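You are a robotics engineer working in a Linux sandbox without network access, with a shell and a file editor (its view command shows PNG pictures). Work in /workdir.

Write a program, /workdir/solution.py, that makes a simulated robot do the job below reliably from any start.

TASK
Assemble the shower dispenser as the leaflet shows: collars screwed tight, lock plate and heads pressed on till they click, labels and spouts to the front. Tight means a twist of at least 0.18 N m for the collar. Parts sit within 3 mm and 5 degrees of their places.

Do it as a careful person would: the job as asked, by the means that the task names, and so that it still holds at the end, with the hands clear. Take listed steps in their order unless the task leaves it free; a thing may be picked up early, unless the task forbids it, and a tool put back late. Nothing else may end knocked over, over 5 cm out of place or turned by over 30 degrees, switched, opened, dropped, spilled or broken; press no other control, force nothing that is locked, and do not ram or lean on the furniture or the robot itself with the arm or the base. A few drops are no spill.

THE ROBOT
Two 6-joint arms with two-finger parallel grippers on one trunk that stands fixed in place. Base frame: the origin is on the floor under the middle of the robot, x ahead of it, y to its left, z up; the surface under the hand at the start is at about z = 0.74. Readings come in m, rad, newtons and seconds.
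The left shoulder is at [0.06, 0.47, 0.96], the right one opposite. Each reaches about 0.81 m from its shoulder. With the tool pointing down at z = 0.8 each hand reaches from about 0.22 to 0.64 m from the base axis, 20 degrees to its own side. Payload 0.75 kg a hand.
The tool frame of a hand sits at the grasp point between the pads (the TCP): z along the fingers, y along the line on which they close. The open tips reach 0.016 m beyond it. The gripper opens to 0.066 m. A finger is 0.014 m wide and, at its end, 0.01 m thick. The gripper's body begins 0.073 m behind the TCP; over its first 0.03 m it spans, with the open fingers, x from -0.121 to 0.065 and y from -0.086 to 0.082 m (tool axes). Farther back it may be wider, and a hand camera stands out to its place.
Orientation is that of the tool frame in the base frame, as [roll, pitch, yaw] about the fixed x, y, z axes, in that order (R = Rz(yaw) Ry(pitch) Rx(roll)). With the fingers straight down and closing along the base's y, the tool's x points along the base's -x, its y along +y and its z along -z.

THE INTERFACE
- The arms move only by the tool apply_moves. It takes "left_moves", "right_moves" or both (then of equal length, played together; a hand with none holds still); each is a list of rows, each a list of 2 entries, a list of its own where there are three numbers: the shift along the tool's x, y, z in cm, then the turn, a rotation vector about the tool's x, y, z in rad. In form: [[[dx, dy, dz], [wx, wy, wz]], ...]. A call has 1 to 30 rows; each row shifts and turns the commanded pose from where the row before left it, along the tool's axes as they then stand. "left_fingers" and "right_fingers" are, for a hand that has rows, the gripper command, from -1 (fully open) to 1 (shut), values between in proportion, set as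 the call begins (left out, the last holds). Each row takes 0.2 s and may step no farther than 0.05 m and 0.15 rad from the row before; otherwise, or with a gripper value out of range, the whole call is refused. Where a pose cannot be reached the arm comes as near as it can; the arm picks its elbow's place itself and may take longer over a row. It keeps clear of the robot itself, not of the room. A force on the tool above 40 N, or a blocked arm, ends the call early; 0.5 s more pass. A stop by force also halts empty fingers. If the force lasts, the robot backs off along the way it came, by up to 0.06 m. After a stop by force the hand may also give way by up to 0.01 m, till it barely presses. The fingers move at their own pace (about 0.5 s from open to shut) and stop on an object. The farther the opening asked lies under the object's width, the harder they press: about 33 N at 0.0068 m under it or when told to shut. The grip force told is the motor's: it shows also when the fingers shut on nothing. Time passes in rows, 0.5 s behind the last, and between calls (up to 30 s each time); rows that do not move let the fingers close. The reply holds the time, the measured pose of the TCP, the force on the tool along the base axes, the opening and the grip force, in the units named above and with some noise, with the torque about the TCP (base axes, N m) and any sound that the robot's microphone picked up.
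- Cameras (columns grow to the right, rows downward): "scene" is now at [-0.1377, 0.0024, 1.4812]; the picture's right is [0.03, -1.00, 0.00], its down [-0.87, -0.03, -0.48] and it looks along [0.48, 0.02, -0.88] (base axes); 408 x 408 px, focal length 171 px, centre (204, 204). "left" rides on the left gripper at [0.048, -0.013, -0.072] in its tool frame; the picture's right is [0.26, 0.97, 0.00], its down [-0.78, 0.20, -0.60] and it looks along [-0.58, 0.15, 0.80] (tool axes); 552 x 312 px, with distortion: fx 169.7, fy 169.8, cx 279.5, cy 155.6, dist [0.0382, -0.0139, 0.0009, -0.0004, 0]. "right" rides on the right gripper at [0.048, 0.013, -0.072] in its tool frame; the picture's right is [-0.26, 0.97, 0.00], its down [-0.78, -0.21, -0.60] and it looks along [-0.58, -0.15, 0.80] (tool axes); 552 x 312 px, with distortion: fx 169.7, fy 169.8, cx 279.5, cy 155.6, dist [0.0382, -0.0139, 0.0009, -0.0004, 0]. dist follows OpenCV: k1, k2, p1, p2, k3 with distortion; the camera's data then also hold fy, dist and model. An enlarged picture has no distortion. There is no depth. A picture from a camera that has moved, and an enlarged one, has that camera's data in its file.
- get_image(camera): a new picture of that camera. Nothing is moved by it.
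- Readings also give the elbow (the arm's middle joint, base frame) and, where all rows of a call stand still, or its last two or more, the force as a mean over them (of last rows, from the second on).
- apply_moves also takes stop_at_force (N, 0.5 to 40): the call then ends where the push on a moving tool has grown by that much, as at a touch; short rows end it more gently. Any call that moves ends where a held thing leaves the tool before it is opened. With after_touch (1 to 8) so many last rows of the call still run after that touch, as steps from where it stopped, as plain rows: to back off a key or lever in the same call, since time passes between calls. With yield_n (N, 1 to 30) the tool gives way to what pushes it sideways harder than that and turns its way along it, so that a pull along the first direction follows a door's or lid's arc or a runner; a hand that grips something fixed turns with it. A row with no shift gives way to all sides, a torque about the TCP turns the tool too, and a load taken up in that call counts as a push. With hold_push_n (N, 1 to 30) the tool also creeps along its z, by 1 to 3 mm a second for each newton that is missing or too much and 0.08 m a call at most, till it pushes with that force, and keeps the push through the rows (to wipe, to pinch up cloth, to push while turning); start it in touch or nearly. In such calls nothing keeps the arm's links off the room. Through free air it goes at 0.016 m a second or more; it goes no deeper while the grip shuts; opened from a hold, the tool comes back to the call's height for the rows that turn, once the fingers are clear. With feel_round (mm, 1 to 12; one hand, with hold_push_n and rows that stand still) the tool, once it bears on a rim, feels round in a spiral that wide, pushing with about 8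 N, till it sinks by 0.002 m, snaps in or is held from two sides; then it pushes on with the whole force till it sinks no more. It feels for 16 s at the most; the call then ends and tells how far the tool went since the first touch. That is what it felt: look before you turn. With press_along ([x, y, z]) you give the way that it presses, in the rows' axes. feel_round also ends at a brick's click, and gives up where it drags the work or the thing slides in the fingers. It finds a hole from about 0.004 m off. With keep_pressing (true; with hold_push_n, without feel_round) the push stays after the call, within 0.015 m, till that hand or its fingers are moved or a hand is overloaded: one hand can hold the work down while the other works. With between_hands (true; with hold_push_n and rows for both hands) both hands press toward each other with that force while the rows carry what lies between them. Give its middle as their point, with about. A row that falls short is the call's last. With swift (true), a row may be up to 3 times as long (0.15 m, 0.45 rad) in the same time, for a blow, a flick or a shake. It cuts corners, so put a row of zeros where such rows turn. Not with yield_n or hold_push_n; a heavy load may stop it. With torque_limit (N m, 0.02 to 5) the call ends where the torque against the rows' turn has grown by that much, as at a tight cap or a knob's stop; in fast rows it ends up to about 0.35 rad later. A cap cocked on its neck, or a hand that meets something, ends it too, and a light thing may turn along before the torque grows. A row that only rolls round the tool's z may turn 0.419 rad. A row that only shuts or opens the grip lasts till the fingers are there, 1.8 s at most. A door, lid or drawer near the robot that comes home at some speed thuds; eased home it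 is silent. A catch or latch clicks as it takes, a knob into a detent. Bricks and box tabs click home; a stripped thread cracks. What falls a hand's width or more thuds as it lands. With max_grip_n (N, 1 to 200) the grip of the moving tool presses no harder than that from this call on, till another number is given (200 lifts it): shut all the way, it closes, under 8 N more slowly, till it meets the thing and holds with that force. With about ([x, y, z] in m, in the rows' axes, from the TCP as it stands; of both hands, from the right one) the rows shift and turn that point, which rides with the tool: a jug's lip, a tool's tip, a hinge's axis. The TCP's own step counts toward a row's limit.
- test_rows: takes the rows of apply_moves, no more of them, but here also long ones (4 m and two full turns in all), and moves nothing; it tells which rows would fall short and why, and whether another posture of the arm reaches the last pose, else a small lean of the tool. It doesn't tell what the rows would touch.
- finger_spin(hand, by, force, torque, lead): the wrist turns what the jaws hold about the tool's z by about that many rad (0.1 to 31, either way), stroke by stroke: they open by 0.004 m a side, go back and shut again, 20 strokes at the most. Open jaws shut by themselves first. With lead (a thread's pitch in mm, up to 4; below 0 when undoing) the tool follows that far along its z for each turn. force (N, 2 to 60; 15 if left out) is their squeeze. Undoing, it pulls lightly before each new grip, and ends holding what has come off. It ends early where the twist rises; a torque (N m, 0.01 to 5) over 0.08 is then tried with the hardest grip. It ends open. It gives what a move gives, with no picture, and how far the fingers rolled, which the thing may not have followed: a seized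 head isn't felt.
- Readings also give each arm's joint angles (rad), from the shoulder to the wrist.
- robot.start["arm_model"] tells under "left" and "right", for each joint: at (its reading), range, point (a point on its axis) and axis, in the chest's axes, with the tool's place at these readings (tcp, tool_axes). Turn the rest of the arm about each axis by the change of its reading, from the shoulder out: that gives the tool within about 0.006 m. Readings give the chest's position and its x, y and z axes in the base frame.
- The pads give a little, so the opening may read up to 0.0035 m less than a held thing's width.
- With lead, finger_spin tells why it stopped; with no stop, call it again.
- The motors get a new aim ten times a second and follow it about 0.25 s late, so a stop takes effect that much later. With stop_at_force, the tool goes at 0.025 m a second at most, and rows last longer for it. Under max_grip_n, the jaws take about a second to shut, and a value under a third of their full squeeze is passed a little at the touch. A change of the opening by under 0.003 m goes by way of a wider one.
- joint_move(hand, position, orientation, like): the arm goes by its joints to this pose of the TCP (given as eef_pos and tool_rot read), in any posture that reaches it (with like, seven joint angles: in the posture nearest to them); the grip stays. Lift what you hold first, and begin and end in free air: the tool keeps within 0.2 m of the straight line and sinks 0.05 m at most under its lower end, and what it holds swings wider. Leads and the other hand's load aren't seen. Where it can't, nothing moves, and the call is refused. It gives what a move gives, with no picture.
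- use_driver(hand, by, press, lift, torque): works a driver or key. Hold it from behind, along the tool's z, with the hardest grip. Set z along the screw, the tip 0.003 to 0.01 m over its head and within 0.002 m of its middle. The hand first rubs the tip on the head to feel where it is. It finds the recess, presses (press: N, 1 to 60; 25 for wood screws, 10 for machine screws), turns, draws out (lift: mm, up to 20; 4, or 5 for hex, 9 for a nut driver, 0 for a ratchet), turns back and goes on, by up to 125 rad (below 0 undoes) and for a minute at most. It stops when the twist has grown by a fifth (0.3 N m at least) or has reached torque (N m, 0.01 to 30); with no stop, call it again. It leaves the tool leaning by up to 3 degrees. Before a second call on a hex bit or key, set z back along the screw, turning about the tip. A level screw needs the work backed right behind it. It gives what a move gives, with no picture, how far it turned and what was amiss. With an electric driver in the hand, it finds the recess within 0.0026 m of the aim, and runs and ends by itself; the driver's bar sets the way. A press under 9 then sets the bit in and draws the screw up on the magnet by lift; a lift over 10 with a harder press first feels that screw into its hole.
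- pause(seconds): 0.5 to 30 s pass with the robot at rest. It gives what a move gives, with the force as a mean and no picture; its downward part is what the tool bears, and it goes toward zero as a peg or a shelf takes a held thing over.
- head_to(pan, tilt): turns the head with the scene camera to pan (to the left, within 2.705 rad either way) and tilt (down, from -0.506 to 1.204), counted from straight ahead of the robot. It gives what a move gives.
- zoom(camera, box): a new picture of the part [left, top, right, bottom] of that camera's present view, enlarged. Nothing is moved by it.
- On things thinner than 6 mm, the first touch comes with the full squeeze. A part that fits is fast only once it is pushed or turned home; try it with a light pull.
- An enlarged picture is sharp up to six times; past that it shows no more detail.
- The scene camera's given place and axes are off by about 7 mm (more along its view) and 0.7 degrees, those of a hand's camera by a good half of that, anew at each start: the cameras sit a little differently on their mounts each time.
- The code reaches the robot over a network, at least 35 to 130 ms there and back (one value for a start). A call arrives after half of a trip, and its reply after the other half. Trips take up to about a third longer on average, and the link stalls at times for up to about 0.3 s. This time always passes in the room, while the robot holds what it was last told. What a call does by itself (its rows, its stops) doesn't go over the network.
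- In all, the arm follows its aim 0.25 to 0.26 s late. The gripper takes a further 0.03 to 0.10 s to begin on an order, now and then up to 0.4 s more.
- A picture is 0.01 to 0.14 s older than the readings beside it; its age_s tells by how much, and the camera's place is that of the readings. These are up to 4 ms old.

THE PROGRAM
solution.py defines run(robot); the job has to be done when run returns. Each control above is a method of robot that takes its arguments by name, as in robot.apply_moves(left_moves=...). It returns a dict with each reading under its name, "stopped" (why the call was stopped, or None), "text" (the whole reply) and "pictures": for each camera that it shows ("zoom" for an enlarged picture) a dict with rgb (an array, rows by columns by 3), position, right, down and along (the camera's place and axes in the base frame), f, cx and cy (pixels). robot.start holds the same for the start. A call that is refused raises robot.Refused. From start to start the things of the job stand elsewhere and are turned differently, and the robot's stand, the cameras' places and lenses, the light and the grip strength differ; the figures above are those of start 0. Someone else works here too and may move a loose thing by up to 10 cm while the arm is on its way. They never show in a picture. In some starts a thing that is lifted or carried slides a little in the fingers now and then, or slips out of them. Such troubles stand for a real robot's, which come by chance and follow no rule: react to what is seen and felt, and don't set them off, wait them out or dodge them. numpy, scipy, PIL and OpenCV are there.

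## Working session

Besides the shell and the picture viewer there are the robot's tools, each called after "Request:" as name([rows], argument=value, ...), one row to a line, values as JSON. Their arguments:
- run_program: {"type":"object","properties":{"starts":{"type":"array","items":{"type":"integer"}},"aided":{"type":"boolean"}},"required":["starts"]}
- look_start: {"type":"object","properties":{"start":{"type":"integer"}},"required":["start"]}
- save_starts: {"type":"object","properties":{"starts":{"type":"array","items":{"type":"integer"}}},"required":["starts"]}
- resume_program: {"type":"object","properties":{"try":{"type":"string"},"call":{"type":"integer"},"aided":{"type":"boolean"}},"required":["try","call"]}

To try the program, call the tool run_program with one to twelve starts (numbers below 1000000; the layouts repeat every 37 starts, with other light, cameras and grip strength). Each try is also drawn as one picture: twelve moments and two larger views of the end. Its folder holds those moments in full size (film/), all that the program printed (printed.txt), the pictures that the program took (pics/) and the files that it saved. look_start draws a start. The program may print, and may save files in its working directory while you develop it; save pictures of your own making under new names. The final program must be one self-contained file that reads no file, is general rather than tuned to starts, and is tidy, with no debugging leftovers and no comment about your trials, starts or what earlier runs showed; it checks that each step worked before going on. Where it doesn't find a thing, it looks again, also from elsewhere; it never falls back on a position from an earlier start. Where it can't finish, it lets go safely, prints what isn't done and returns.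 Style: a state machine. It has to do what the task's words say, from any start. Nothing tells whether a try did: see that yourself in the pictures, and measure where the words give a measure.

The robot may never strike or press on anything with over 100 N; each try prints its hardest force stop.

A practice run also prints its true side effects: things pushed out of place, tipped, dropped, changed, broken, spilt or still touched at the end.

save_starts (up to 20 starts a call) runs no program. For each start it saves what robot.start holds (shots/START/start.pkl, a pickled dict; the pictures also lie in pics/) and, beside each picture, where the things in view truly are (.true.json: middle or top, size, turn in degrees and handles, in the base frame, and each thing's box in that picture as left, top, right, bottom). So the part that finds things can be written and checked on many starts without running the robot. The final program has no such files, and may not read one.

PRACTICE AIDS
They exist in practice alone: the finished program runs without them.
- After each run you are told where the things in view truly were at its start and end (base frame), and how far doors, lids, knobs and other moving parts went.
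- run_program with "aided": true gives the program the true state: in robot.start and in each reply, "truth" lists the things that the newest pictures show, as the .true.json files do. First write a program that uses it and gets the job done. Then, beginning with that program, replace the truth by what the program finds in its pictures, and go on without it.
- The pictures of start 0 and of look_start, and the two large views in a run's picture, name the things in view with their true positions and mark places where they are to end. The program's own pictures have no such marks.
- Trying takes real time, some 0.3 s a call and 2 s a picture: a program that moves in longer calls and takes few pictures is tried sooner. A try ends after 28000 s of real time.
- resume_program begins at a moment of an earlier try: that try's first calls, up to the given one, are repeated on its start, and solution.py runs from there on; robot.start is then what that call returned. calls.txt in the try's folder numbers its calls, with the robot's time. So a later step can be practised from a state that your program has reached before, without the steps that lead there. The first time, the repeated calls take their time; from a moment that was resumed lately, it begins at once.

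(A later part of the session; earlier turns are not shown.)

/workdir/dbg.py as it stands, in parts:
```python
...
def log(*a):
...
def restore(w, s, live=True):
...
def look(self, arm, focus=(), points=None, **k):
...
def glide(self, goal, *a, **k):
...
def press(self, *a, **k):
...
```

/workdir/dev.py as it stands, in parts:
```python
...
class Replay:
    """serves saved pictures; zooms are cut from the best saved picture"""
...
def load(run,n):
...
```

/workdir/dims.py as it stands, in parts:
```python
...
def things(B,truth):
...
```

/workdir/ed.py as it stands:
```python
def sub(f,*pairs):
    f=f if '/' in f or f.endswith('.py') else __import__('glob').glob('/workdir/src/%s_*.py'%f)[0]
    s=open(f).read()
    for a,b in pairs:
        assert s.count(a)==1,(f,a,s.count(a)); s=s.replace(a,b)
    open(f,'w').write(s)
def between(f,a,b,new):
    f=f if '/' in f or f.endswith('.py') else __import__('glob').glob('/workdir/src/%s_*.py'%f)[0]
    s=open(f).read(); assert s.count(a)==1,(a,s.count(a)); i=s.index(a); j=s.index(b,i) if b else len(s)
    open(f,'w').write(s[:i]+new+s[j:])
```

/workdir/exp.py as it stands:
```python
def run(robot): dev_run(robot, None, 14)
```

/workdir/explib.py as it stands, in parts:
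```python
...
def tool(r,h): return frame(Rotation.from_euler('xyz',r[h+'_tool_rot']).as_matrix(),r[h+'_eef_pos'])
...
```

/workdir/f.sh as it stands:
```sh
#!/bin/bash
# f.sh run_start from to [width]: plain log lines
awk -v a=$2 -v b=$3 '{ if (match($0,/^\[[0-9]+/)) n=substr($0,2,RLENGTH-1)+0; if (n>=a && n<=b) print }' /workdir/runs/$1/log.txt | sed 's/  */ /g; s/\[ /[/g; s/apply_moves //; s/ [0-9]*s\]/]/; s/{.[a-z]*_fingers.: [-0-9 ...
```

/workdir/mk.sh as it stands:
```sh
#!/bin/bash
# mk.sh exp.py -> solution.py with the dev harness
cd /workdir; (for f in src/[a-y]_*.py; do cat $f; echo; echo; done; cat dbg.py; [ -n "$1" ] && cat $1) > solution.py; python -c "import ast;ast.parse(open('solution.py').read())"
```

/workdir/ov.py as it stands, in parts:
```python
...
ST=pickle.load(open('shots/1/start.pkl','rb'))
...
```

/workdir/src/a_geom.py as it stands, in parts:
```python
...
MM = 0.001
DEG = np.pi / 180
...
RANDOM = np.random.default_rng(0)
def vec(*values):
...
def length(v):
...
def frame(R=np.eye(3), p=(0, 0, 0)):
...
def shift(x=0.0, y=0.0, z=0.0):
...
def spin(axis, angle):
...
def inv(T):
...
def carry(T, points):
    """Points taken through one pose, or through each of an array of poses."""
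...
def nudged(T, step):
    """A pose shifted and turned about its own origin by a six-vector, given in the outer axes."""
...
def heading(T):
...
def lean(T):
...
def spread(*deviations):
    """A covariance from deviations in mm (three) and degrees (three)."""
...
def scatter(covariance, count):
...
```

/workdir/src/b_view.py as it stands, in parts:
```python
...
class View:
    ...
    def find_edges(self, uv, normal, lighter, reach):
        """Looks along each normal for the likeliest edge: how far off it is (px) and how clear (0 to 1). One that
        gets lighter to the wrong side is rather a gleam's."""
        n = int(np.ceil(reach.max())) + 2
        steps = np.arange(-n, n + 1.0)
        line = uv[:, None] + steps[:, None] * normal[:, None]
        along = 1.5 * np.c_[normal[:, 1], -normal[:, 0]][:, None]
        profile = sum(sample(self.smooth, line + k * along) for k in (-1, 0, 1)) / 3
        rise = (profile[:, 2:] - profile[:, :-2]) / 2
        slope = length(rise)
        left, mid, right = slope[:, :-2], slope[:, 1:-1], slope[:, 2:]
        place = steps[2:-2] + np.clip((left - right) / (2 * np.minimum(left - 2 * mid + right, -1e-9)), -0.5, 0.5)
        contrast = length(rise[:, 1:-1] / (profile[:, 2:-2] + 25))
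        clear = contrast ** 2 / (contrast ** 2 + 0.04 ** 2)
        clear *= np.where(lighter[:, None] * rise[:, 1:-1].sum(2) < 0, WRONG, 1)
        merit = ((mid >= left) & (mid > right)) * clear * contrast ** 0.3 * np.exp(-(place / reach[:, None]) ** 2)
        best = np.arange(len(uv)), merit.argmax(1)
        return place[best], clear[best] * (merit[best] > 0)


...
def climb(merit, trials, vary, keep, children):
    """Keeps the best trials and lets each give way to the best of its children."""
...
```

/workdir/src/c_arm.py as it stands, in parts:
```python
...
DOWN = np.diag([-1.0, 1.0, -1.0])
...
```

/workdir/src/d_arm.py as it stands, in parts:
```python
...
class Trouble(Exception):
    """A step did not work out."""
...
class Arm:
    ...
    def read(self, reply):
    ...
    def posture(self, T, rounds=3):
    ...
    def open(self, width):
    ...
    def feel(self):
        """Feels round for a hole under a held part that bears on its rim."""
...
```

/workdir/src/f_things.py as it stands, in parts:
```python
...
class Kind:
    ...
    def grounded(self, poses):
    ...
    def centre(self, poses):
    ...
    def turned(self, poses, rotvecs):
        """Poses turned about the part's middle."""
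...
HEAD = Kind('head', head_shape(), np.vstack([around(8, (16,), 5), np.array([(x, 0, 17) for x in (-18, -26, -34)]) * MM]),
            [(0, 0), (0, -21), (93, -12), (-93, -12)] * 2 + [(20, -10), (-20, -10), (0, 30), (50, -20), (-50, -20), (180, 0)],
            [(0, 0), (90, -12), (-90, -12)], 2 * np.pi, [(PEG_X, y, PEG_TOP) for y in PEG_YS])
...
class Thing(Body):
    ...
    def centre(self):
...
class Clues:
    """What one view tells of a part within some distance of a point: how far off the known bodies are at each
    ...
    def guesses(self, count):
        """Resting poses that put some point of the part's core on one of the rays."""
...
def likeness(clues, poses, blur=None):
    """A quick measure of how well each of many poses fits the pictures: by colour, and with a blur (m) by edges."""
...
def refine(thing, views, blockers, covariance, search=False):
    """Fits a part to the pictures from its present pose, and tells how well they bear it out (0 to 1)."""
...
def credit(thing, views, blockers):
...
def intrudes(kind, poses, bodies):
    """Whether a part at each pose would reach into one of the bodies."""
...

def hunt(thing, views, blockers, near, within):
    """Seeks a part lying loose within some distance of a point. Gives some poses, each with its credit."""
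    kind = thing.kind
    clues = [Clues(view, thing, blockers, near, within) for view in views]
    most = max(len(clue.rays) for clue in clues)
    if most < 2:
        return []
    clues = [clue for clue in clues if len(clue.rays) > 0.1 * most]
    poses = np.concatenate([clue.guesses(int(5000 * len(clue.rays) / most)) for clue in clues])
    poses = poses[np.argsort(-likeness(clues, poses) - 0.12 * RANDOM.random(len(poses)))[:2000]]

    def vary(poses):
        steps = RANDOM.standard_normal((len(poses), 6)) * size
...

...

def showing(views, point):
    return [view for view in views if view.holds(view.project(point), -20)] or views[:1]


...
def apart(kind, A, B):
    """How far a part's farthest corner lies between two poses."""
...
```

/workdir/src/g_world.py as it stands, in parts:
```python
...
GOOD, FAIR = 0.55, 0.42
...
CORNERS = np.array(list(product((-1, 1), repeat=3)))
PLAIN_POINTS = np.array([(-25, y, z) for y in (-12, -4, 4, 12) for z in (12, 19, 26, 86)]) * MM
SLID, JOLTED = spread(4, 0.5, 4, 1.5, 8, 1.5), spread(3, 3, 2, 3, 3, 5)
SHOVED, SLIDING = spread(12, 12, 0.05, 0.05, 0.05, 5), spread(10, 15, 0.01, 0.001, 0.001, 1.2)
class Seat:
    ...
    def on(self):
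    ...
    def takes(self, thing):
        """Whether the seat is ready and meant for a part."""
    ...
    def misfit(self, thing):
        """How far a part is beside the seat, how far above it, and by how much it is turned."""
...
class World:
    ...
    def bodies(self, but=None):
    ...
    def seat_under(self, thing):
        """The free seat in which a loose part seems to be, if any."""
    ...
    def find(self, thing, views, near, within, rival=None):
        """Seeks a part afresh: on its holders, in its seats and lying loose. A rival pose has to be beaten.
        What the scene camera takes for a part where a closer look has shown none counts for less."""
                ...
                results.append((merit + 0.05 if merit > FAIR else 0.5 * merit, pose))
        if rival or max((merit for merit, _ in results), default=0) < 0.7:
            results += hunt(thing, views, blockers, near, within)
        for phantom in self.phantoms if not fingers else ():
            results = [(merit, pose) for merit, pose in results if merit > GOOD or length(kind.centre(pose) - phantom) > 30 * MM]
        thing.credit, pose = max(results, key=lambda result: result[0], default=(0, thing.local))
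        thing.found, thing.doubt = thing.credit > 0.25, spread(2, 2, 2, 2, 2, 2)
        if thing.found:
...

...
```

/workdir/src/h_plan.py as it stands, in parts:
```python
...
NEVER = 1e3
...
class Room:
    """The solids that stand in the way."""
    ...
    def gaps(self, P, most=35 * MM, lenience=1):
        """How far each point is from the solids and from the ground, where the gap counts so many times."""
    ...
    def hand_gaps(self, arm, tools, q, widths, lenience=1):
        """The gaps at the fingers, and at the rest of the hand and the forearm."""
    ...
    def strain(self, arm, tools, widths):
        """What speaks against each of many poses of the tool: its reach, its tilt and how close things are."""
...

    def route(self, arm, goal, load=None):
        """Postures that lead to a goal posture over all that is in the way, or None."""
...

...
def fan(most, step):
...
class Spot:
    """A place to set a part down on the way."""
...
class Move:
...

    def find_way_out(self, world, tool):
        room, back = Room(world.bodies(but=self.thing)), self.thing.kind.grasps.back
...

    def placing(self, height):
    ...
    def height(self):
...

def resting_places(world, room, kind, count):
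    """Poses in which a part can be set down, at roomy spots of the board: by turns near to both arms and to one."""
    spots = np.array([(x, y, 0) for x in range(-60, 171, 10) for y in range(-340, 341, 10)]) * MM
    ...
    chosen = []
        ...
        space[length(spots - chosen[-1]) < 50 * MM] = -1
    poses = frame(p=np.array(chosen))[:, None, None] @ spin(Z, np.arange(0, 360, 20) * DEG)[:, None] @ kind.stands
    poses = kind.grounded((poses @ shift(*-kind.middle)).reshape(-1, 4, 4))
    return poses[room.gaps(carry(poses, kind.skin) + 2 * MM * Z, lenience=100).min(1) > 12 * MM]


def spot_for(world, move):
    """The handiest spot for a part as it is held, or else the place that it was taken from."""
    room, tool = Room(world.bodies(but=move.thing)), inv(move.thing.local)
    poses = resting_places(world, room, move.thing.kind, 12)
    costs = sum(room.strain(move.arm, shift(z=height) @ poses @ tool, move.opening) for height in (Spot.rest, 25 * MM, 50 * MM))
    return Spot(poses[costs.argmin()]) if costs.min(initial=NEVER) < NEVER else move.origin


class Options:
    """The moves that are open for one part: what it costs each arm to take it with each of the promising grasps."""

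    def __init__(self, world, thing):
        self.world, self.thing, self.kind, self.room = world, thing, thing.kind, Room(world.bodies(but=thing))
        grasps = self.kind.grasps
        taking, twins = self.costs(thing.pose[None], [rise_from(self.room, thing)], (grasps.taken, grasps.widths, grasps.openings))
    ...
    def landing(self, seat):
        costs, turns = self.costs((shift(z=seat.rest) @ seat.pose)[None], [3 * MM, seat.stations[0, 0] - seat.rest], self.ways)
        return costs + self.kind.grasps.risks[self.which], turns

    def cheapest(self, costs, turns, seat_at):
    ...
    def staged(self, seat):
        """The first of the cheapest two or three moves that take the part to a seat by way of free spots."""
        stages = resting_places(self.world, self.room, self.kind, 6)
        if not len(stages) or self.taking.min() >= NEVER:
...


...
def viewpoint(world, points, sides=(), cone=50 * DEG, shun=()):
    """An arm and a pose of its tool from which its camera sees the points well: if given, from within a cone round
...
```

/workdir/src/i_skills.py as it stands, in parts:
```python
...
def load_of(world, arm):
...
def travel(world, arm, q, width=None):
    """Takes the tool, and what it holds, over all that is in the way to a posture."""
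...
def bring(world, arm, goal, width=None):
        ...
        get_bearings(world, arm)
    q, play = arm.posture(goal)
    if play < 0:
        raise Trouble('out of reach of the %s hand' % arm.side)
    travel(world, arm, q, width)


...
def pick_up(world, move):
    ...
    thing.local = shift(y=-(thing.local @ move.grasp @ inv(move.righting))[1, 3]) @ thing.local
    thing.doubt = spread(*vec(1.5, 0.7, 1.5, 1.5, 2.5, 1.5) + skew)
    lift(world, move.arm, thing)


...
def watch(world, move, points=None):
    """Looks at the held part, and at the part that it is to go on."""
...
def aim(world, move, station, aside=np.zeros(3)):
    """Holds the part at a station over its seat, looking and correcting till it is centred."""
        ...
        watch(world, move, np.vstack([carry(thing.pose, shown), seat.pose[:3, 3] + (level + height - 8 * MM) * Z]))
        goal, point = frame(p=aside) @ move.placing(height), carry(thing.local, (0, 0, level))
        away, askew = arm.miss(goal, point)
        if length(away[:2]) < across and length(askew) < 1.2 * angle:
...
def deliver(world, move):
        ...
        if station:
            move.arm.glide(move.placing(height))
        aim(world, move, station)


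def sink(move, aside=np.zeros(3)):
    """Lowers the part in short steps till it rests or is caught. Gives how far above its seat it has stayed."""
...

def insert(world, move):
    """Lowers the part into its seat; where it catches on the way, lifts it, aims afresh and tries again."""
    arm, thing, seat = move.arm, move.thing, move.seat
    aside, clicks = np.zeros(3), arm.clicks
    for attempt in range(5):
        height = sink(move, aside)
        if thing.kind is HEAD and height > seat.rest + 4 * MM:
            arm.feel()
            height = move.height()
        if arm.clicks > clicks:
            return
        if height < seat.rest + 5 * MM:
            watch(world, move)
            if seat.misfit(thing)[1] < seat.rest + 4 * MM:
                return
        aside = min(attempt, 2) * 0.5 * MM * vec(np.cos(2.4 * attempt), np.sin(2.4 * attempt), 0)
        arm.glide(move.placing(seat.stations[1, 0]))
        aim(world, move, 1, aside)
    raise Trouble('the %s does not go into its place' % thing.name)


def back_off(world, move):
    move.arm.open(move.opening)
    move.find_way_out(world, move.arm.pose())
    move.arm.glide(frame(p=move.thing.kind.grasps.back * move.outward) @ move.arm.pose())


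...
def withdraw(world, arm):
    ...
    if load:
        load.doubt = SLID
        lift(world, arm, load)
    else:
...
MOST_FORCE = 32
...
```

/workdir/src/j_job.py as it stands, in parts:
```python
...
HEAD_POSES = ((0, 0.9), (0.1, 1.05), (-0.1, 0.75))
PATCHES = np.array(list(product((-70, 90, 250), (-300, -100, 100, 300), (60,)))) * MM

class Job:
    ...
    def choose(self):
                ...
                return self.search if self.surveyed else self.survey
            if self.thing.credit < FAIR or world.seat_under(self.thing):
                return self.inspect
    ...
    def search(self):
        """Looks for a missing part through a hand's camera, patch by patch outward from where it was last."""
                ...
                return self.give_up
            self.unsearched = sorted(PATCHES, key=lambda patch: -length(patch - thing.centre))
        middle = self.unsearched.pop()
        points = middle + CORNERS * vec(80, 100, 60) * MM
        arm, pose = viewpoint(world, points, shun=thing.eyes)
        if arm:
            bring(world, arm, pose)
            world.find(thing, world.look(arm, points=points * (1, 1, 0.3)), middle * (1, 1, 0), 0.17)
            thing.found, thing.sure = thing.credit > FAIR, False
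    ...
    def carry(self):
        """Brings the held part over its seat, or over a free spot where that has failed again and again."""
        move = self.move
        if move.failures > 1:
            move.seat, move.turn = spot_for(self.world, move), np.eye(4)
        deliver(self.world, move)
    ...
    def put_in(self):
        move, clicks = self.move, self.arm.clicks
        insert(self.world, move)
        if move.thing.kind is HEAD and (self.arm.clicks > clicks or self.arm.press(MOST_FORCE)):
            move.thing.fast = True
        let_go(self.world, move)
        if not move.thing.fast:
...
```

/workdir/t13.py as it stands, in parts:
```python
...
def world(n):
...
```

```bash
cd /workdir && for f in runs/028*/log.txt runs/030*/log.txt runs/031*/log.txt; do echo $f; grep "STATE\|TROUBLE" $f | awk '/take|carry|put_in/ && /head/ {on=1} on{printf "%s ", ($3=="STATE"? $4 : "!" substr($0, index($0,"Trouble")+9,40))}' | cut -c1-900; echo; done
```

```text
runs/028_start103/log.txt
carry put_in fasten take carry put_in fasten straighten fasten take carry put_in fasten review fasten fasten fasten finish 

runs/028_start51/log.txt

runs/028_start85/log.txt
carry set_down check take take carry put_in fasten take carry set_down check take carry put_in fasten straighten fasten take carry set_down check take carry set_down check take take carry put_in fasten straighten fasten review fasten fasten fasten finish 

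runs/028_start91/log.txt
carry put_in fasten take !the fingers have met something beside th recover survey take carry put_in fasten straighten fasten take carry set_down check take carry put_in fasten review fasten fasten fasten straighten fasten finish 

runs/030_start1/log.txt
carry put_in fasten finish 

runs/030_start14/log.txt

runs/030_start4/log.txt
carry put_in fasten finish 

runs/030_start5/log.txt
carry put_in fasten finish 

runs/031_start111/log.txt
carry put_in fasten take carry put_in fasten take take carry set_down check take carry put_in fasten review fasten level fasten fasten level fasten fasten level fasten finish 

runs/031_start117/log.txt
carry put_in fasten take take carry set_down check take take carry set_down check take take carry set_down check take carry put_in fasten take carry set_down check take carry put_in fasten review fasten level fasten fasten level fasten fasten level fasten finish 

runs/031_start125/log.txt
carry put_in check !the head has not stayed in its place')  recover survey search search search search inspect check survey take carry put_in !the head does not go into its place')  recover survey carry put_in !the right camera does not show the board recover survey carry !the right arm was stopped on its way')  recover survey carry !the right arm was stopped on its way')  recover survey carry !the right arm was stopped on its way')  recover survey carry !the right arm was stopped on its way')  recover survey carry !the right arm was stopped on its way')  recover survey carry !the right arm was stopped on its way')  recover survey carry !the right arm was stopped on its way')  recover survey carry !the right arm was stopped on its way')  recover survey carry !the right arm was stopped on its way')  recover survey carry !the right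 arm was stopped on its way')  recover survey carry !the ri

runs/031_start130/log.txt
carry put_in fasten take carry put_in fasten take carry put_in fasten review fasten level fasten fasten level fasten fasten level fasten finish 
```

```bash
cd /workdir && ./f.sh 031_start125 985 1030 170 | grep -v "^\[[0-9]*\] [lr] [0-9]* F"
```

```text
[985] LOOK 127 right tool [0.7 -66.3 196.2] moved [0.7 -0.2 0.8 -0.1 0. -0.1] board 0.70 439 br [1. -0.6 -0.1]
[985] head cr 0.67 c[-10.5 -66.3 186.5] yaw -0.4 lean 0.3 TRUE c[-9. -68. 186.] yaw 0.0 tilt 2 err [-1.5 1.7 0.5] inhand [-7.2 0.3 18.8 27.4 -0.7 -50.3]
[985] pump cr 0.00 c[1.3 -65.5 85.9] yaw -77.9 lean 0.7 TRUE c[2. -2. 86.] yaw -77.0 tilt 0 err [-0.7 -63.5 -0.1] 
[987] settle True [-1.8 0.4 1.1 0.3 0.1 0.3] -> [0.4 -0.1 -1.2 0.3 -0.2 -0.7]
[988] glide True [0.4 -0.2 -25.2 0.3 -0.2 -0.7] -> [0.7 -2.9 -12.2 -0.9 1. 0.1]
[990] RELOCATED head [-5.6 -0.1 3.7 -1.5 -7. -2.1]
[990] LOOK 128 right tool [-1.3 -63.7 185.9] moved [0.5 -0.6 0.4 -0.1 -0.1 -0.1] board 0.74 403 br [1.1 -0.5 -0.1]
[990] head cr 0.69 c[-14.2 -63.1 171.2] yaw 1.4 lean 7.5 TRUE c[-11. -65. 176.] yaw 0.0 tilt 2 err [-3.2 1.9 -4.8] inhand [-13.4 0.2 22.9 34.1 -4.3 -45.8]
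[990] pump cr 0.00 c[2. -64.8 86. ] yaw -77.6 lean 0.6 TRUE c[2. -2. 86.] yaw -77.0 tilt 0 err [-0. -62.8 -0. ] 
[998] settle False [4.1 -1.9 -5.9 2.7 -7. -1.7] -> [1.1 -1.9 0.8 -0.2 -0.1 -0. ]
[1000] RELOCATED head [1.3 0.2 -6. 0.7 -9.7 1.9]
[1000] LOOK 129 right tool [-0.7 -65.8 179.6] moved [0.8 -0.7 0.6 -0.1 -0.1 -0. ] board 0.73 410 br [1.3 -0.3 0.1]
[1000] head cr 0.77 c[-10.8 -65. 172.6] yaw -0.8 lean 11.2 TRUE c[-9. -66. 173.] yaw -1.0 tilt 11 err [-1.8 1. -0.4] inhand [-10.4 0.2 16.7 42.2 -1. -38.8]
[1000] pump cr 0.00 c[3. -63.7 86. ] yaw -77.5 lean 0.9 TRUE c[3. 62. 86.] yaw -47.0 tilt 0 err [-0. -125.7 0. ] 
[1008] settle False [2.7 0.9 -6.5 -3.4 -10.7 1.2] -> [-2.1 0.4 -2.5 -0.3 0.3 0.1]
[1010] LOOK 130 right tool [0.9 -65.2 175. ] moved [0.5 -0.9 0.1 -0.1 -0.1 -0.1] board 0.74 515 br [1.3 -0. 0. ]
[1010] head cr 0.68 c[-7.7 -65.1 166.5] yaw 0.1 lean 0.6 TRUE c[-6. -66. 167.] yaw 0.0 tilt 1 err [-1.7 0.9 -0.5] inhand [-10.4 0.2 16.4 42.7 -1. -38.2]
[1010] pump cr 0.06 c[4.5 -63.6 86. ] yaw -77.6 lean 1.6 TRUE c[3. 62. 86.] yaw -47.0 tilt 0 err [1.5 -125.6 -0. ] 
[1018] settle False [-0.2 1.5 -2.7 -0.3 -0.5 -0.1] -> [-1.8 -0.3 -1.6 -0.1 0.6 0. ]
[1020] LOOK 131 right tool [2.9 -64.4 174.1] moved [0.8 -1. 0.4 -0.1 0.1 -0.1] board 0.73 516 br [1.3 0.5 -0.1]
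[1020] head cr 0.72 c[-5.3 -64.1 166. ] yaw -0.5 lean 1.0 TRUE c[-4. -65. 167.] yaw 0.0 tilt 4 err [-1.3 0.9 -1. ] inhand [-10.4 0.2 16.4 43.7 -0.9 -37. ]
[1020] pump cr 0.00 c[5. -62.8 86. ] yaw -77.6 lean 1.8 TRUE c[3. 62. 86.] yaw -47.0 tilt 0 err [2. -124.8 0. ] 
[1024] BRACKET [2. -1. 0.] 0.0
[1028] settle False [-1.9 1.5 -2. -0. -1. 0.4] -> [-1.2 0.2 -1.2 -0.1 0.1 -0. ]
[1028] STATE put_in head
[1029] glide True [-1.2 0.3 -8. -0.1 0.1 -0. ] -> [-1.1 0.3 -7.9 -0.4 0.1 0.1]
[1030] glide True [-1.1 0.3 -10. -0.4 0.1 0.1] -> [-1. 0.3 -10. -0.7 0.1 0.5]
```

```bash
cd /workdir && cat > t31.py <<'EOF'
import glob,re,numpy as np
# residual of the glide to the last station
out=[]
for f in sorted(glob.glob('runs/028*/log.txt')+glob.glob('runs/03*/log.txt')):
    st=None
    for l in open(f):
        m=re.search(r'STATE (\w+) ?(.*)',l)
        if m: st=m.group(1); nm=m.group(2)
        if st=='carry' and ' glide ' in l:
            v=[float(x) for x in l.split('->')[1].strip(' []\n').split()]
            out.append((round(v[2],1),nm,f[5:-8]))
out.sort(); print(len(out)); print(out[:10]); print(out[-5:])
EOF
python t31.py
```

```text
118
[(-12.2, 'head', '031_start125'), (-6.4, 'head', '031_start125'), (-4.9, 'collar', '028_start103'), (-4.8, 'collar', '031_start125'), (-4.4, 'pump', '031_start130'), (-4.2, 'head', '028_start85'), (-4.1, 'green bottle', '031_start125'), (-4.1, 'pump', '031_start125'), (-4.0, 'pump', '031_start111'), (-3.7, 'green bottle', '028_start91')]
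[(2.4, 'pump', '028_start85'), (2.6, 'collar', '028_start91'), (4.2, 'blue bottle', '031_start125'), (4.3, 'head', '028_start103'), (4.9, 'pump', '028_start103')]
```

```bash
cd /workdir && cat > e4.py <<'EOF'
from ed import *
sub('b',("WRONG, 1)","0.6, 1)"))
sub('g',("SLID, JOLTED = spread(4, 0.5, 4, 1.5, 8, 1.5), spread(3, 3, 2, 3, 3, 5)",
         "SLID, WRENCHED = spread(4, 0.5, 4, 1.5, 4, 1.5), spread(3, 0.5, 3, 2, 10, 2)\nJOLTED = spread(3, 3, 2, 3, 3, 5)"),
 ('''        if rival or max((merit for merit, _ in results), default=0) < 0.7:
            results += hunt(thing, views, blockers, near, within)
''','''        if rival or max((merit for merit, _ in results), default=0) < 0.7:
            results += hunt(thing, views, blockers, near, within)
            for seat in self.seats:
                if seat.takes(thing) and length(kind.centre(seat.pose) - near) < 45 * MM:
                    results += perched(thing, views, blockers, seat.pose)
'''),
 ("on its holders, in its seats and lying loose.","on its holders, in or on its seats and lying loose."))
between('f','def hunt(','def showing(','''def sift(thing, clues, poses, blockers, grounded):
    """Improves the likeliest of many poses of a part, on the ground or off it. Gives a few, each with its credit."""
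    kind, views = thing.kind, [clue.view for clue in clues]
    poses = poses[np.argsort(-likeness(clues, poses) - 0.12 * RANDOM.random(len(poses)))[:2000]]
    solid = blockers if grounded else []

    def vary(poses):
        steps = RANDOM.standard_normal((len(poses), 6)) * size
        steps[:, 3:] *= 1.2 / kind.radius
        steps[:, 3:5] *= RANDOM.random((len(poses), 1)) < 0.4
        poses = frame(p=steps[:, :3]) @ kind.turned(poses, steps[:, 3:])
        return kind.grounded(poses) if grounded else poses

    for size, keep in ((5, 80), (3.5, 50), (2.5, 30), (1.8, 20), (1.2, 14), (0.8, 10)):
        size *= np.sqrt(kind.radius / 0.06) * MM
        poses = poses[~intrudes(kind, poses, solid)]
        if not len(poses):
            return []
        poses = climb(lambda trials: likeness(clues, trials, 0.6 * size), poses, vary, keep, 20)
    results, tried, before = [], [], (thing.local, thing.doubt)
    for pose in poses[np.argsort(-likeness(clues, poses, 0.6 * size))]:
        if len(tried) < 4 and not any(apart(kind, pose, other) < 2 * MM for other in tried):
            tried.append(pose)
            thing.local = pose
            merit = refine(thing, showing(views, thing.centre), blockers, spread(4, 4, 1, 3, 3, 6))
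            results.append((merit * (1 - 0.6 * intrudes(kind, thing.local[None], solid)[0]), thing.local))
    thing.local, thing.doubt = before
    return results


def hunt(thing, views, blockers, near, within):
    """Seeks a part lying on the ground within some distance of a point."""
    clues = [Clues(view, thing, blockers, near, within) for view in views]
    most = max(len(clue.rays) for clue in clues)
    if most < 2:
        return []
    poses = [clue.guesses(int(5000 * len(clue.rays) / most)) for clue in clues if len(clue.rays) > 0.1 * most]
    return sift(thing, [clue for clue in clues if len(clue.rays)], np.concatenate(poses), blockers, True)


def perched(thing, views, blockers, seat):
    """Seeks a part that has stayed askew on top of its seat."""
    clues = [Clues(view, thing, blockers, seat[:3, 3], 0.1) for view in showing(views, seat[:3, 3])]
    poses = shift(z=8 * MM) @ seat @ spin(Z, RANDOM.uniform(-np.pi, np.pi, 5000))
    tilt = np.arctan(0.4 * 44 * MM / max(thing.kind.radius, 44 * MM)) / DEG
    results = sift(thing, clues, nudged(poses, scatter(spread(3, 3, 4, tilt, tilt, 1), len(poses))), blockers, False)
    return [(0.9 * merit, pose) for merit, pose in results if -2 * MM < pose[2, 3] - seat[2, 3] < 25 * MM]


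''')
sub('h',('''    def route(self, arm, goal, load=None):''','''    def admits(self, arm, tool, width):
        """Whether the arm can have its tool at a pose at all."""
        q, play = arm.posture(tool[None])
        return play[0] > 0 and min(gaps.min() for gaps in self.hand_gaps(arm, tool[None], q, vec(width))) > -1.5 * MM

    def route(self, arm, goal, load=None):'''),
 ('''    def find_way_out(self''','''    def can_land(self, world):
        """Whether the part, as it now lies in the fingers, can be put in its place."""
        room = Room(world.bodies(but=self.thing))
        return all(room.admits(self.arm, self.placing(height), self.width) for height in (self.seat.rest, self.seat.stations[0, 0]))

    def find_way_out(self'''),
 ("def resting_places(world, room, kind, count):\n    \"\"\"Poses in which a part can be set down, at roomy spots of the board: by turns near to both arms and to one.\"\"\"",
  "def resting_places(world, room, kind, stands, count):\n    \"\"\"Poses of a part on some of its stands, at roomy spots of the board: by turns near to both arms and to one.\"\"\""),
 ("[:, None] @ kind.stands\n","[:, None] @ stands\n"),
 ("resting_places(self.world, self.room, self.kind, 6)","resting_places(self.world, self.room, self.kind, self.kind.stands, 6)"))
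between('h','def spot_for(','class Options:','''def spot_for(world, move):
    """The handiest spot for a part as it is held: where it stands firm, else where it came from, else anyhow."""
    room, kind, held = Room(world.bodies(but=move.thing)), move.thing.kind, move.thing.local
    anyhow = frame(DOWN) @ spin(Y, fan(40, 20) * DEG) @ frame(held[:3, :3])
    choices = [[Spot(pose) for pose in resting_places(world, room, kind, stands, 12)] for stands in (kind.stands, anyhow)]
    for spots in (choices[0], [move.origin], choices[1]):
        tools = np.reshape([spot.pose for spot in spots], (-1, 4, 4)) @ inv(held)
        costs = sum(room.strain(move.arm, shift(z=height) @ tools, move.opening) for height in (Spot.rest, 25 * MM, 50 * MM))
        if costs.min(initial=NEVER) < NEVER:
            return spots[(costs + move.failures * RANDOM.random(len(costs))).argmin()]
    raise Trouble('there is no place to set the %s down' % move.thing.name)


''')
sub('i',('''    q, play = arm.posture(goal)
    if play < 0:
        raise Trouble('out of reach of the %s hand' % arm.side)
    travel(world, arm, q, width)
''','''    if not Room(world.bodies(but=load_of(world, arm))).admits(arm, goal, arm.width if width is None else width):
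        raise Trouble('the %s hand cannot get there' % arm.side)
    travel(world, arm, arm.posture(goal)[0], width)
'''),
 ("    thing.doubt = spread(*vec(1.5, 0.7, 1.5, 1.5, 2.5, 1.5) + skew)\n",
  "    tilt = (0.7, 0.7) if thing.kind is HEAD else (1.5, 2.5)\n    thing.doubt = spread(*vec(1.5, 0.7, 1.5, *tilt, 1.5) + skew)\n"),
 ('''        goal, point = frame(p=aside) @ move.placing(height), carry(thing.local, (0, 0, level))
''','''        if not move.can_land(world):
            raise Trouble('the %s has shifted too far in the fingers' % thing.name)
        goal, point = frame(p=aside) @ move.placing(height), carry(thing.local, (0, 0, level))
'''),
 ('''            move.arm.glide(move.placing(height))
        aim(''','''            move.arm.glide(move.placing(height))
            if move.height() > height + 7 * MM:
                raise Trouble('something is in the way of the %s' % move.thing.name)
        aim('''),
 ("        load.doubt = SLID\n","        load.doubt = WRENCHED\n"))
between('i','def insert(','def back_off(','''def insert(world, move):
    """Lowers the part into its seat, and presses a head on. Where it catches on the way or a head does not click,
    lifts it, aims afresh and tries again."""
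    arm, thing, seat = move.arm, move.thing, move.seat
    aside, clicks = np.zeros(3), arm.clicks
    for attempt in range(5):
        if sink(move, aside) > seat.rest + 4 * MM and thing.kind is HEAD:
            arm.feel()
        down = move.height() < seat.rest + 5 * MM
        if thing.kind is HEAD and down and arm.clicks == clicks:
            arm.press(MOST_FORCE)
            thing.doubt, down = thing.doubt + WRENCHED / 9, attempt > 1
        if arm.clicks > clicks:
            thing.fast = thing.kind is HEAD
            return
        if down:
            watch(world, move)
            if seat.misfit(thing)[1] < seat.rest + 4 * MM and seat.misfit(thing)[2] < 10 * DEG:
                return
        aside = min(attempt, 2) * 0.5 * MM * vec(np.cos(2.4 * attempt), np.sin(2.4 * attempt), 0)
        arm.glide(shift(z=seat.stations[1, 0] - move.height()) @ arm.pose())
        aim(world, move, 1, aside)
    raise Trouble('the %s does not go into its place' % thing.name)


''')
sub('j',('''        move, clicks = self.move, self.arm.clicks
        insert(self.world, move)
        if move.thing.kind is HEAD and (self.arm.clicks > clicks or self.arm.press(MOST_FORCE)):
            move.thing.fast = True
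''','''        move = self.move
        insert(self.world, move)
'''),
 ("            if self.thing.credit < FAIR or world.seat_under(self.thing):","            if self.thing.credit < (FAIR if self.thing.sure else GOOD) or world.seat_under(self.thing):"),
 ("PATCHES = np.array(list(product((-70, 90, 250), (-300, -100, 100, 300), (60,)))) * MM","PATCHES = np.array(list(product((-70, 90, 250), (-300, -100, 100, 300), (20,)))) * MM"),
 ("key=lambda patch: -length(patch - thing.centre))\n","key=lambda patch: -length(patch - thing.centre)) + [thing.centre]\n"),
 ('''        points = middle + CORNERS * vec(80, 100, 60) * MM
        arm, pose = viewpoint(world, points, shun=thing.eyes)
''','''        points = middle + CORNERS * vec(80, 100, 20) * MM
        arm, pose = viewpoint(world, points + 30 * MM * Z, shun=thing.eyes)
'''),
 ("world.look(arm, points=points * (1, 1, 0.3)), middle * (1, 1, 0), 0.17)","world.look(arm, points=points), middle, 0.17)"),
 ('''        if move.failures > 1:
            move.seat''','''        if move.failures > 6:
            return self.give_up
        if move.failures > 1 or not move.can_land(self.world):
            move.seat'''))
EOF
python e4.py && ./mk.sh exp.py && cat t19.py | head -40; cat t8.py
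```

```text
# replay looks with the current code
exec(open('ov.py').read().split("if __name__")[0])
def relook(run,n,ex=False):
    d=load(run,n); w=World(Replay(ST,d['pics'])); restore(w,d['before'],False); arm=w.arms[d['side']=='right']; arm.read_camera=lambda told:None
    for s in w.seats:
        if s.part and s.done: s.part.fast=True
    focus=[w.things[i] for i in d['focus']]; g=arm.pose(); t0=time.time(); msg='ok'
    try:
        if ex: msg=examine(w,arm,focus[0])
        else: w.look(arm,focus,d['points'])
    except Trouble as e: msg=e
    print(run,n,msg,'moved',offset(g,arm.pose())*U,'%.2f'%support([View(d['pics'][0],arm.camera)],[w.board,w.bracket],w.bodies()+arm.fingers)[0],[('%.2f'%t.credit,)+against(t,d['truth'],d['B'])[:4] for t in focus],'%.1fs'%(time.time()-t0))
    return w,arm,d
if __name__=='__main__':
    for a in sys.argv[2:]:
        run,n=a.split(':'); relook(run,int(n),sys.argv[1]=='x')
from dev import *
ims=[]; WS={}
for run in SURVEY:
    d=pickle.load(open(run+'/log.pkl','rb')); t0=time.time()
    st=dict(d['start'],pictures={h:[l['pic'] for l in d['log'] if l['cam']==h][0] for h in('left','right')})
    w=World(Replay(st,[l['pic'] for l in d['log'][:8]]))
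    ok=w.find_board(); t1=time.time(); w.find_leaflet(); t2=time.time(); w.survey()
    print(run[-2:],ok,offset(shift(*-d['B']),w.shelf.local)*U,round(t1-t0,1),round(t2-t1,1),round(time.time()-t2,1),[(offset(shift(*(t['centre']-d['B'])*[1,1,0])@spin(Z,(t['yaw']+90)*DEG),w.leaflet.local)*U)[[0,1,5]] for t in d['truth'] if t['name']=='leaflet'][0])
    for th in w.things:
        r=against(th,d['truth'],d['B']) if th.found else None
        lab=''
        if th.kind is BOTTLE and r and not r[2]:
            k=round(wrap((r[4]['yaw']+90)*DEG-heading(th.pose))/np.pi*2)%4; lab=(th.faces,k)
            if th.faces[k]<0 or (np.delete(th.faces,k)>0).any(): print('LABEL',lab)
        if not r or length(r[0])>3 or th.credit<.55 or abs(r[1]-r[2])>4 or abs(r[3])>4: print('   ',th.name,round(th.credit,2),r and r[:4],lab)
    WS[run]=[(t.found,t.sure,t.local,t.credit,t.faces) for t in w.things],w.shelf.local,w.scene_camera.local,w.leaflet.local
    ims.append(draw(View(d['log'][1]['pic'],w.scene_camera),w.bodies()[2:],w.bodies(),scale=1)[100:330])
grid(ims,4); pickle.dump(WS,open('WS.pkl','wb'))
```

```bash
cd /workdir && cat > e5.py <<'EOF'
from ed import *
sub('f',("def sift(thing, clues, poses, blockers, grounded):","def sift(thing, views, clues, poses, blockers, grounded):"),
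("    kind, views = thing.kind, [clue.view for clue in clues]\n","    kind, solid = thing.kind, blockers if grounded else []\n"),
("    solid = blockers if grounded else []\n\n    def vary","\n    def vary"),
('''    poses = [clue.guesses(int(5000 * len(clue.rays) / most)) for clue in clues if len(clue.rays) > 0.1 * most]
    return sift(thing, [clue for clue in clues if len(clue.rays)], np.concatenate(poses), blockers, True)
''','''    clues = [clue for clue in clues if len(clue.rays) > 0.1 * most]
    poses = np.concatenate([clue.guesses(int(5000 * len(clue.rays) / most)) for clue in clues])
    return sift(thing, views, clues, poses, blockers, True)
'''),
("sift(thing, clues, nudged(","sift(thing, views, clues, nudged("))
EOF
python e5.py && ./mk.sh exp.py; grep -n "STATE\|LOOK\|head cr" runs/031_start125/log.txt | sed -n '/STATE check head/,/STATE take/p' | cut -c1-190 | head -40
```

```text
1317:[916 1157s] STATE check head
1318:[918 1157s] LOOK 117 right  tool [-22.1 -77.  198. ] moved [ 0.1 -0.3 -0.  -0.1 -0.1 -0. ] board 0.74 451 br [ 1.4 -0.5 -0.3]
1319:[918 1157s]        head cr 0.41 c[ -5.7 -66.8 148.7] yaw -1.3 lean 1.2 TRUE c[ -4. -70. 161.] yaw 0.0 tilt 35 err [ -1.7   3.2 -12.3] 
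1321:[918 1157s] STATE recover head
1322:[918 1157s] STATE survey head
1330:[929 1170s]        False False head cr 0.04 c[ -5.7 -66.8 148.7] yaw -1.3 lean 1.2 TRUE c[ -4. -70. 161.] yaw 0.0 tilt 35 err [ -1.7   3.2 -12.3] 
1331:[929 1170s] STATE search head
1336:[934 1186s] LOOK 118 left  tool [-92.8 -82.9 105.2] moved [ 0.4 -0.  -0.4 -0.1 -0.1 -0.1] board 0.71 436 br [ 1.5 -0.2 -0.4]
1337:[934 1186s] STATE search head
1340:[937 1192s] LOOK 119 left  tool [ 14.7  -9.2 226.7] moved [ 0.2  0.4 -0.7 -0.1 -0.  -0.3] board 0.73 313 br [ 1.5 -0.9 -0.5]
1341:[937 1192s] STATE search head
1344:[940 1198s] LOOK 120 left  tool [-87.9 116.6 136.6] moved [ 0.5 -1.  -0.5 -0.1 -0.   0.1] board 0.68 458 br [ 1.5 -1.1 -0.5]
1345:[940 1198s] STATE search head
1348:[943 1203s] LOOK 121 left  tool [ 88.8 148.8 131.5] moved [ 0.8 -0.6  0.6  0.1 -0.1  0. ] board 0.79 360 br [ 1.6 -1.4 -0.4]
1349:[943 1203s] STATE inspect head
1352:[944 1208s] STATE check head
1354:[946 1208s] LOOK 122 left  tool [103.7 221.8 144.4] moved [ 0.2 -0.3  0.1  0.  -0.1  0.1] board 0.83 372 br [ 1.6 -1.5 -0.3]
1355:[946 1208s]        head cr 0.26 c[166.6 146.6  13.7] yaw 176.1 lean 110.1 TRUE c[ -4. -70. 161.] yaw 0.0 tilt 35 err [ 170.6  216.6 -147.3] 
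1356:[948 1208s] LOOK 123 left  tool [103.7 222.1 143.8] moved [-0.   0.3 -0.6  0.   0.1 -0. ] board 0.84 369 br [ 1.6 -1.5 -0.3]
1357:[948 1208s]        head cr 0.24 c[165.8 170.4  15. ] yaw 162.1 lean 56.0 TRUE c[ -4. -70. 161.] yaw 0.0 tilt 35 err [ 169.8  240.4 -146. ] 
1358:[948 1208s] STATE survey head
1364:[957 1215s]        True False head cr 0.47 c[178.6 189.4  10.4] yaw -107.1 lean 37.0 TRUE c[ -4. -70. 161.] yaw 0.0 tilt 35 err [ 182.6  259.4 -150.6] 
1365:[957 1215s] STATE take 
```

```bash
cd /workdir && cat > t32.py <<'EOF'
exec(open('t19.py').read().split("if __name__=='__main__':\n    for a")[0])
for rep in range(3):
    d=load('031_start125',117); w=World(Replay(ST,d['pics']*3)); restore(w,d['before'],False); arm=w.arms[1]; arm.read_camera=lambda told:None
    t=w.things[d['focus'][0]]; views=w.look(arm,[t],d['points']); t0=time.time()
    s=[s for s in w.seats if s.takes(t) and length(s.pose[:3,3]-t.centre)<.04][0]
    for m,p in perched(t,views,w.bodies(but=t)+arm.fingers,s.pose): print('%.2f'%m,t.kind.centre(p)*1e3,heading(p)/DEG,lean(p)/DEG)
    print(time.time()-t0)
EOF
python t32.py
```

```text
0.63 [ -5.03 -68.19 160.52] 6.83018262727107 35.21174993763941
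0.58 [ -4.65 -67.69 158.12] 6.41732611641269 33.91281400628167
0.59 [ -4.75 -67.8  158.75] 6.534984211957338 34.32636732906745
0.59 [ -5.56 -67.95 159.4 ] 5.612958001526179 31.39935558754704
0.963874101638794
0.58 [ -5.18 -67.65 157.23] 5.195934126303434 29.51376019513287
0.60 [ -4.86 -67.95 159.48] 6.649169220710344 34.75946000220074
0.56 [ -5.19 -67.54 157.07] 5.3251978684383285 29.933758320890927
0.52 [ -4.07 -67.37 155.08] 6.006774101881842 30.962236583559573
0.946880578994751
0.59 [ -4.73 -67.78 158.6 ] 6.468702380287042 34.217724860810335
0.57 [ -5.23 -67.59 157.31] 5.365622915834643 30.101292841044078
0.50 [ -4.55 -67.14 153.86] 5.254997294536453 26.73172700623192
0.54 [ -3.6  -67.76 158.74] 7.840410669754985 39.35293729771068
0.8997347354888916
```

```bash
cd /workdir && cat > e6.py <<'EOF'
from ed import *
sub('h',('''        return costs + self.kind.grasps.risks[self.which], turns
''','''        loose = Room([other for other in self.world.things if other.found and other.parent is None and other is not self.thing])
        blocked = loose.gaps(carry(shift(z=vec(5, 15, 25) * MM) @ seat.pose, self.kind.skin)).min() < -3 * MM
        return costs + self.kind.grasps.risks[self.which] + NEVER * blocked, turns
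'''))
EOF
python e6.py && ./mk.sh exp.py && cat exp.py && rm -rf bak/s7 && cp -r src bak/s7 && python t13.py 28 2>&1 | tail -25 | cut -c1-200
```

```text
def run(robot): dev_run(robot, None, 14)
28 [0.34 0.04] blL0.1 orL0.6 grL5.7* grL0.1 puL0.8 puL0.9 puL1.2 coR0.3 (r 0 5.6) coR0.9 (l 0 5.6) coR1.8 (l 0 5.6) plL1.3 heR0.3 heR0.4 heR3.9* heR1.3 42s
```

Request:
run_program(starts=[162,139,114,135], aided=true)

```text
start 162: the program ran to its end; ended at 1671 s after 1349 calls; force stops 0; side effects: none; picture: runs/032_start162/film.png
truly, at the start (base frame, m): shampoo bottle middle [0.525, 0.389, 0.803], turned 111.0 degrees; conditioner bottle middle [0.551, 0.268, 0.803], turned -147.0 degrees; body wash bottle middle [0.368, 0.465, 0.803], turned 118.0 degrees; collar middle [0.44, -0.105, 0.758], turned -90.0 degrees; pump head middle [0.591, -0.125, 0.772], turned -90.0 degrees; collar middle [0.44, -0.165, 0.758], turned -90.0 degrees; pump head middle [0.591, -0.185, 0.772], turned -90.0 degrees; collar middle [0.44, -0.225, 0.758], turned -90.0 degrees; pump head middle [0.591, -0.245, 0.772], turned -90.0 degrees; lock plate middle [0.61, 0.06, 0.766], turned -90.0 degrees; dispenser bracket middle [0.445, 0.09, 0.806], turned -90.0 degrees; dispenser parts board middle [0.515, 0.09, 0.792], turned -90.0 degrees; yellow cloth middle [0.519, 0.615, 0.746]
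truly, at the end (base frame, m): shampoo bottle middle [0.446, 0.154, 0.811], turned -90.0 degrees; conditioner bottle middle [0.447, 0.089, 0.811], turned -90.0 degrees; pump middle [0.445, 0.026, 0.836], turned -151.0 degrees; body wash bottle middle [0.446, 0.026, 0.811], turned -90.0 degrees; collar middle [0.446, 0.026, 0.862], turned 5.0 degrees; pump head middle [0.432, 0.026, 0.896], turned -90.0 degrees; collar middle [0.447, 0.089, 0.862], turned -142.0 degrees; pump head middle [0.433, 0.089, 0.896], turned -90.0 degrees; pump head middle [0.432, 0.154, 0.896], turned -90.0 degrees; lock plate middle [0.446, 0.089, 0.854], turned -90.0 degrees
Trouble: the plate does not go into its place.
The dispenser is assembled.

start 139: the program ran to its end; ended at 1425 s after 1135 calls; force stops 1, the hardest at 40 N; side effects: none; picture: runs/032_start139/film.png
truly, at the start (base frame, m): shampoo bottle middle [0.617, 0.236, 0.791], turned -89.0 degrees; pump middle [0.515, 0.34, 0.816], turned -90.0 degrees; conditioner bottle middle [0.539, 0.409, 0.803], turned -74.0 degrees; pump middle [0.515, 0.28, 0.816], turned -90.0 degrees; body wash bottle middle [0.428, 0.325, 0.803], turned -113.0 degrees; pump middle [0.515, 0.22, 0.816], turned -90.0 degrees; collar middle [0.34, -0.155, 0.758], turned -90.0 degrees; pump head middle [0.491, -0.175, 0.772], turned -90.0 degrees; collar middle [0.34, -0.215, 0.758], turned -90.0 degrees; pump head middle [0.491, -0.235, 0.772], turned -90.0 degrees; collar middle [0.326, -0.294, 0.758], turned 175.0 degrees; pump head middle [0.491, -0.295, 0.772], turned -90.0 degrees; lock plate middle [0.51, 0.01, 0.766], turned -90.0 degrees; dispenser bracket middle [0.345, 0.04, 0.806], turned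 -90.0 degrees; dispenser parts board middle [0.415, 0.04, 0.792], turned -90.0 degrees; leaflet middle [0.733, 0.054, 0.873], turned -89.0 degrees
truly, at the end (base frame, m): shampoo bottle middle [0.347, 0.103, 0.811], turned -90.0 degrees; pump middle [0.347, 0.104, 0.836], turned 179.0 degrees; conditioner bottle middle [0.346, 0.039, 0.811], turned -90.0 degrees; pump middle [0.346, 0.039, 0.836], turned 45.0 degrees; body wash bottle middle [0.346, -0.025, 0.811], turned -90.0 degrees; pump middle [0.346, -0.025, 0.836], turned -26.0 degrees; collar middle [0.347, 0.103, 0.862], turned 7.0 degrees; pump head middle [0.332, 0.039, 0.896], turned -90.0 degrees; collar middle [0.346, -0.025, 0.862], turned 82.0 degrees; pump head middle [0.334, 0.104, 0.896], turned -90.0 degrees; collar middle [0.346, 0.039, 0.862], turned -89.0 degrees; pump head middle [0.332, -0.025, 0.896], turned -91.0 degrees; lock plate middle [0.346, 0.039, 0.854], turned -90.0 degrees; yellow cloth middle [0.419, 0.565, 0.746]
Trouble: the left camera does not show the board and the bracket where they were.
Trouble: the left camera does not show the board and the bracket where they were.
The dispenser is assembled.

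start 114: the program ran to its end; ended at 1685 s after 1274 calls; force stops 1, the hardest at 40 N; side effects: none; picture: runs/032_start114/film.png
truly, at the start (base frame, m): shampoo bottle middle [0.7, 0.247, 0.765], turned 119.0 degrees; conditioner bottle middle [0.506, 0.134, 0.803], turned -11.0 degrees; body wash bottle middle [0.389, 0.236, 0.803], turned 40.0 degrees; collar middle [0.377, -0.254, 0.758], turned -82.0 degrees; pump head middle [0.541, -0.275, 0.772], turned -90.0 degrees; collar middle [0.39, -0.315, 0.758], turned -90.0 degrees; pump head middle [0.541, -0.335, 0.772], turned -90.0 degrees; collar middle [0.39, -0.375, 0.758], turned -90.0 degrees; pump head middle [0.56, -0.412, 0.76], turned -70.0 degrees; lock plate middle [0.56, -0.09, 0.766], turned -90.0 degrees; dispenser bracket middle [0.395, -0.06, 0.806], turned -90.0 degrees; dispenser parts board middle [0.465, -0.06, 0.792], turned -90.0 degrees; yellow cloth middle [0.469, 0.465, 0.746]
truly, at the end (base frame, m): shampoo bottle middle [0.397, 0.003, 0.811], turned -90.0 degrees; pump middle [0.397, 0.004, 0.836], turned 166.0 degrees; conditioner bottle middle [0.396, -0.06, 0.811], turned -90.0 degrees; pump middle [0.396, -0.125, 0.836], turned -32.0 degrees; body wash bottle middle [0.396, -0.125, 0.811], turned -90.0 degrees; pump middle [0.396, -0.061, 0.836], turned -107.0 degrees; collar middle [0.397, 0.003, 0.862], turned -30.0 degrees; pump head middle [0.383, 0.003, 0.896], turned -89.0 degrees; collar middle [0.396, -0.06, 0.862], turned -55.0 degrees; pump head middle [0.382, -0.061, 0.896], turned -89.0 degrees; collar middle [0.396, -0.125, 0.862], turned 67.0 degrees; pump head middle [0.382, -0.125, 0.896], turned -90.0 degrees;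 lock plate middle [0.396, -0.06, 0.854], turned -90.0 degrees
Trouble: the green bottle did not come into the fingers.
Trouble: the green bottle did not come into the fingers.
Trouble: the green bottle did not come into the fingers.
Trouble: the green bottle did not come into the fingers.
Trouble: the green bottle did not come into the fingers.
The dispenser is assembled.

start 135: the program ran to its end; ended at 1280 s after 991 calls; force stops 0; side effects: none; picture: runs/032_start135/film.png
truly, at the start (base frame, m): shampoo bottle middle [0.338, 0.41, 0.803], turned 25.0 degrees; pump middle [0.465, 0.44, 0.816], turned -90.0 degrees; conditioner bottle middle [0.373, 0.138, 0.803], turned -100.0 degrees; pump middle [0.465, 0.38, 0.816], turned -90.0 degrees; body wash bottle middle [0.518, 0.451, 0.803], turned -174.0 degrees; pump middle [0.465, 0.32, 0.816], turned -90.0 degrees; collar middle [0.29, -0.055, 0.758], turned -90.0 degrees; pump head middle [0.441, -0.075, 0.772], turned -90.0 degrees; collar middle [0.29, -0.115, 0.758], turned -90.0 degrees; pump head middle [0.441, -0.135, 0.772], turned -90.0 degrees; collar middle [0.288, -0.184, 0.758], turned -18.0 degrees; pump head middle [0.436, -0.204, 0.758], turned -139.0 degrees; lock plate middle [0.46, 0.11, 0.766], turned -90.0 degrees; dispenser bracket middle [0.295, 0.14, 0.806], turned -90.0 degrees; dispenser parts board middle [0.365, 0.14, 0.792], turned -90.0 degrees; leaflet middle [0.7, 0.141, 0.873], turned -81.0 degrees
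truly, at the end (base frame, m): shampoo bottle middle [0.297, 0.202, 0.811], turned -90.0 degrees; pump middle [0.298, 0.138, 0.836], turned 31.0 degrees; conditioner bottle middle [0.297, 0.137, 0.811], turned -91.0 degrees; pump middle [0.297, 0.074, 0.836], turned -71.0 degrees; body wash bottle middle [0.297, 0.074, 0.811], turned -90.0 degrees; collar middle [0.297, 0.137, 0.862], turned -168.0 degrees; pump head middle [0.285, 0.202, 0.897], turned -91.0 degrees; collar middle [0.297, 0.202, 0.862], turned -130.0 degrees; pump head middle [0.284, 0.073, 0.896], turned -90.0 degrees; collar middle [0.297, 0.074, 0.862], turned -10.0 degrees; pump head middle [0.436, -0.204, 0.758], turned -139.0 degrees; lock plate middle [0.297, 0.138, 0.854], turned 90.0 degrees; yellow cloth middle [0.369, 0.665, 0.746]
Not done: head on the pump in the blue bottle.
```

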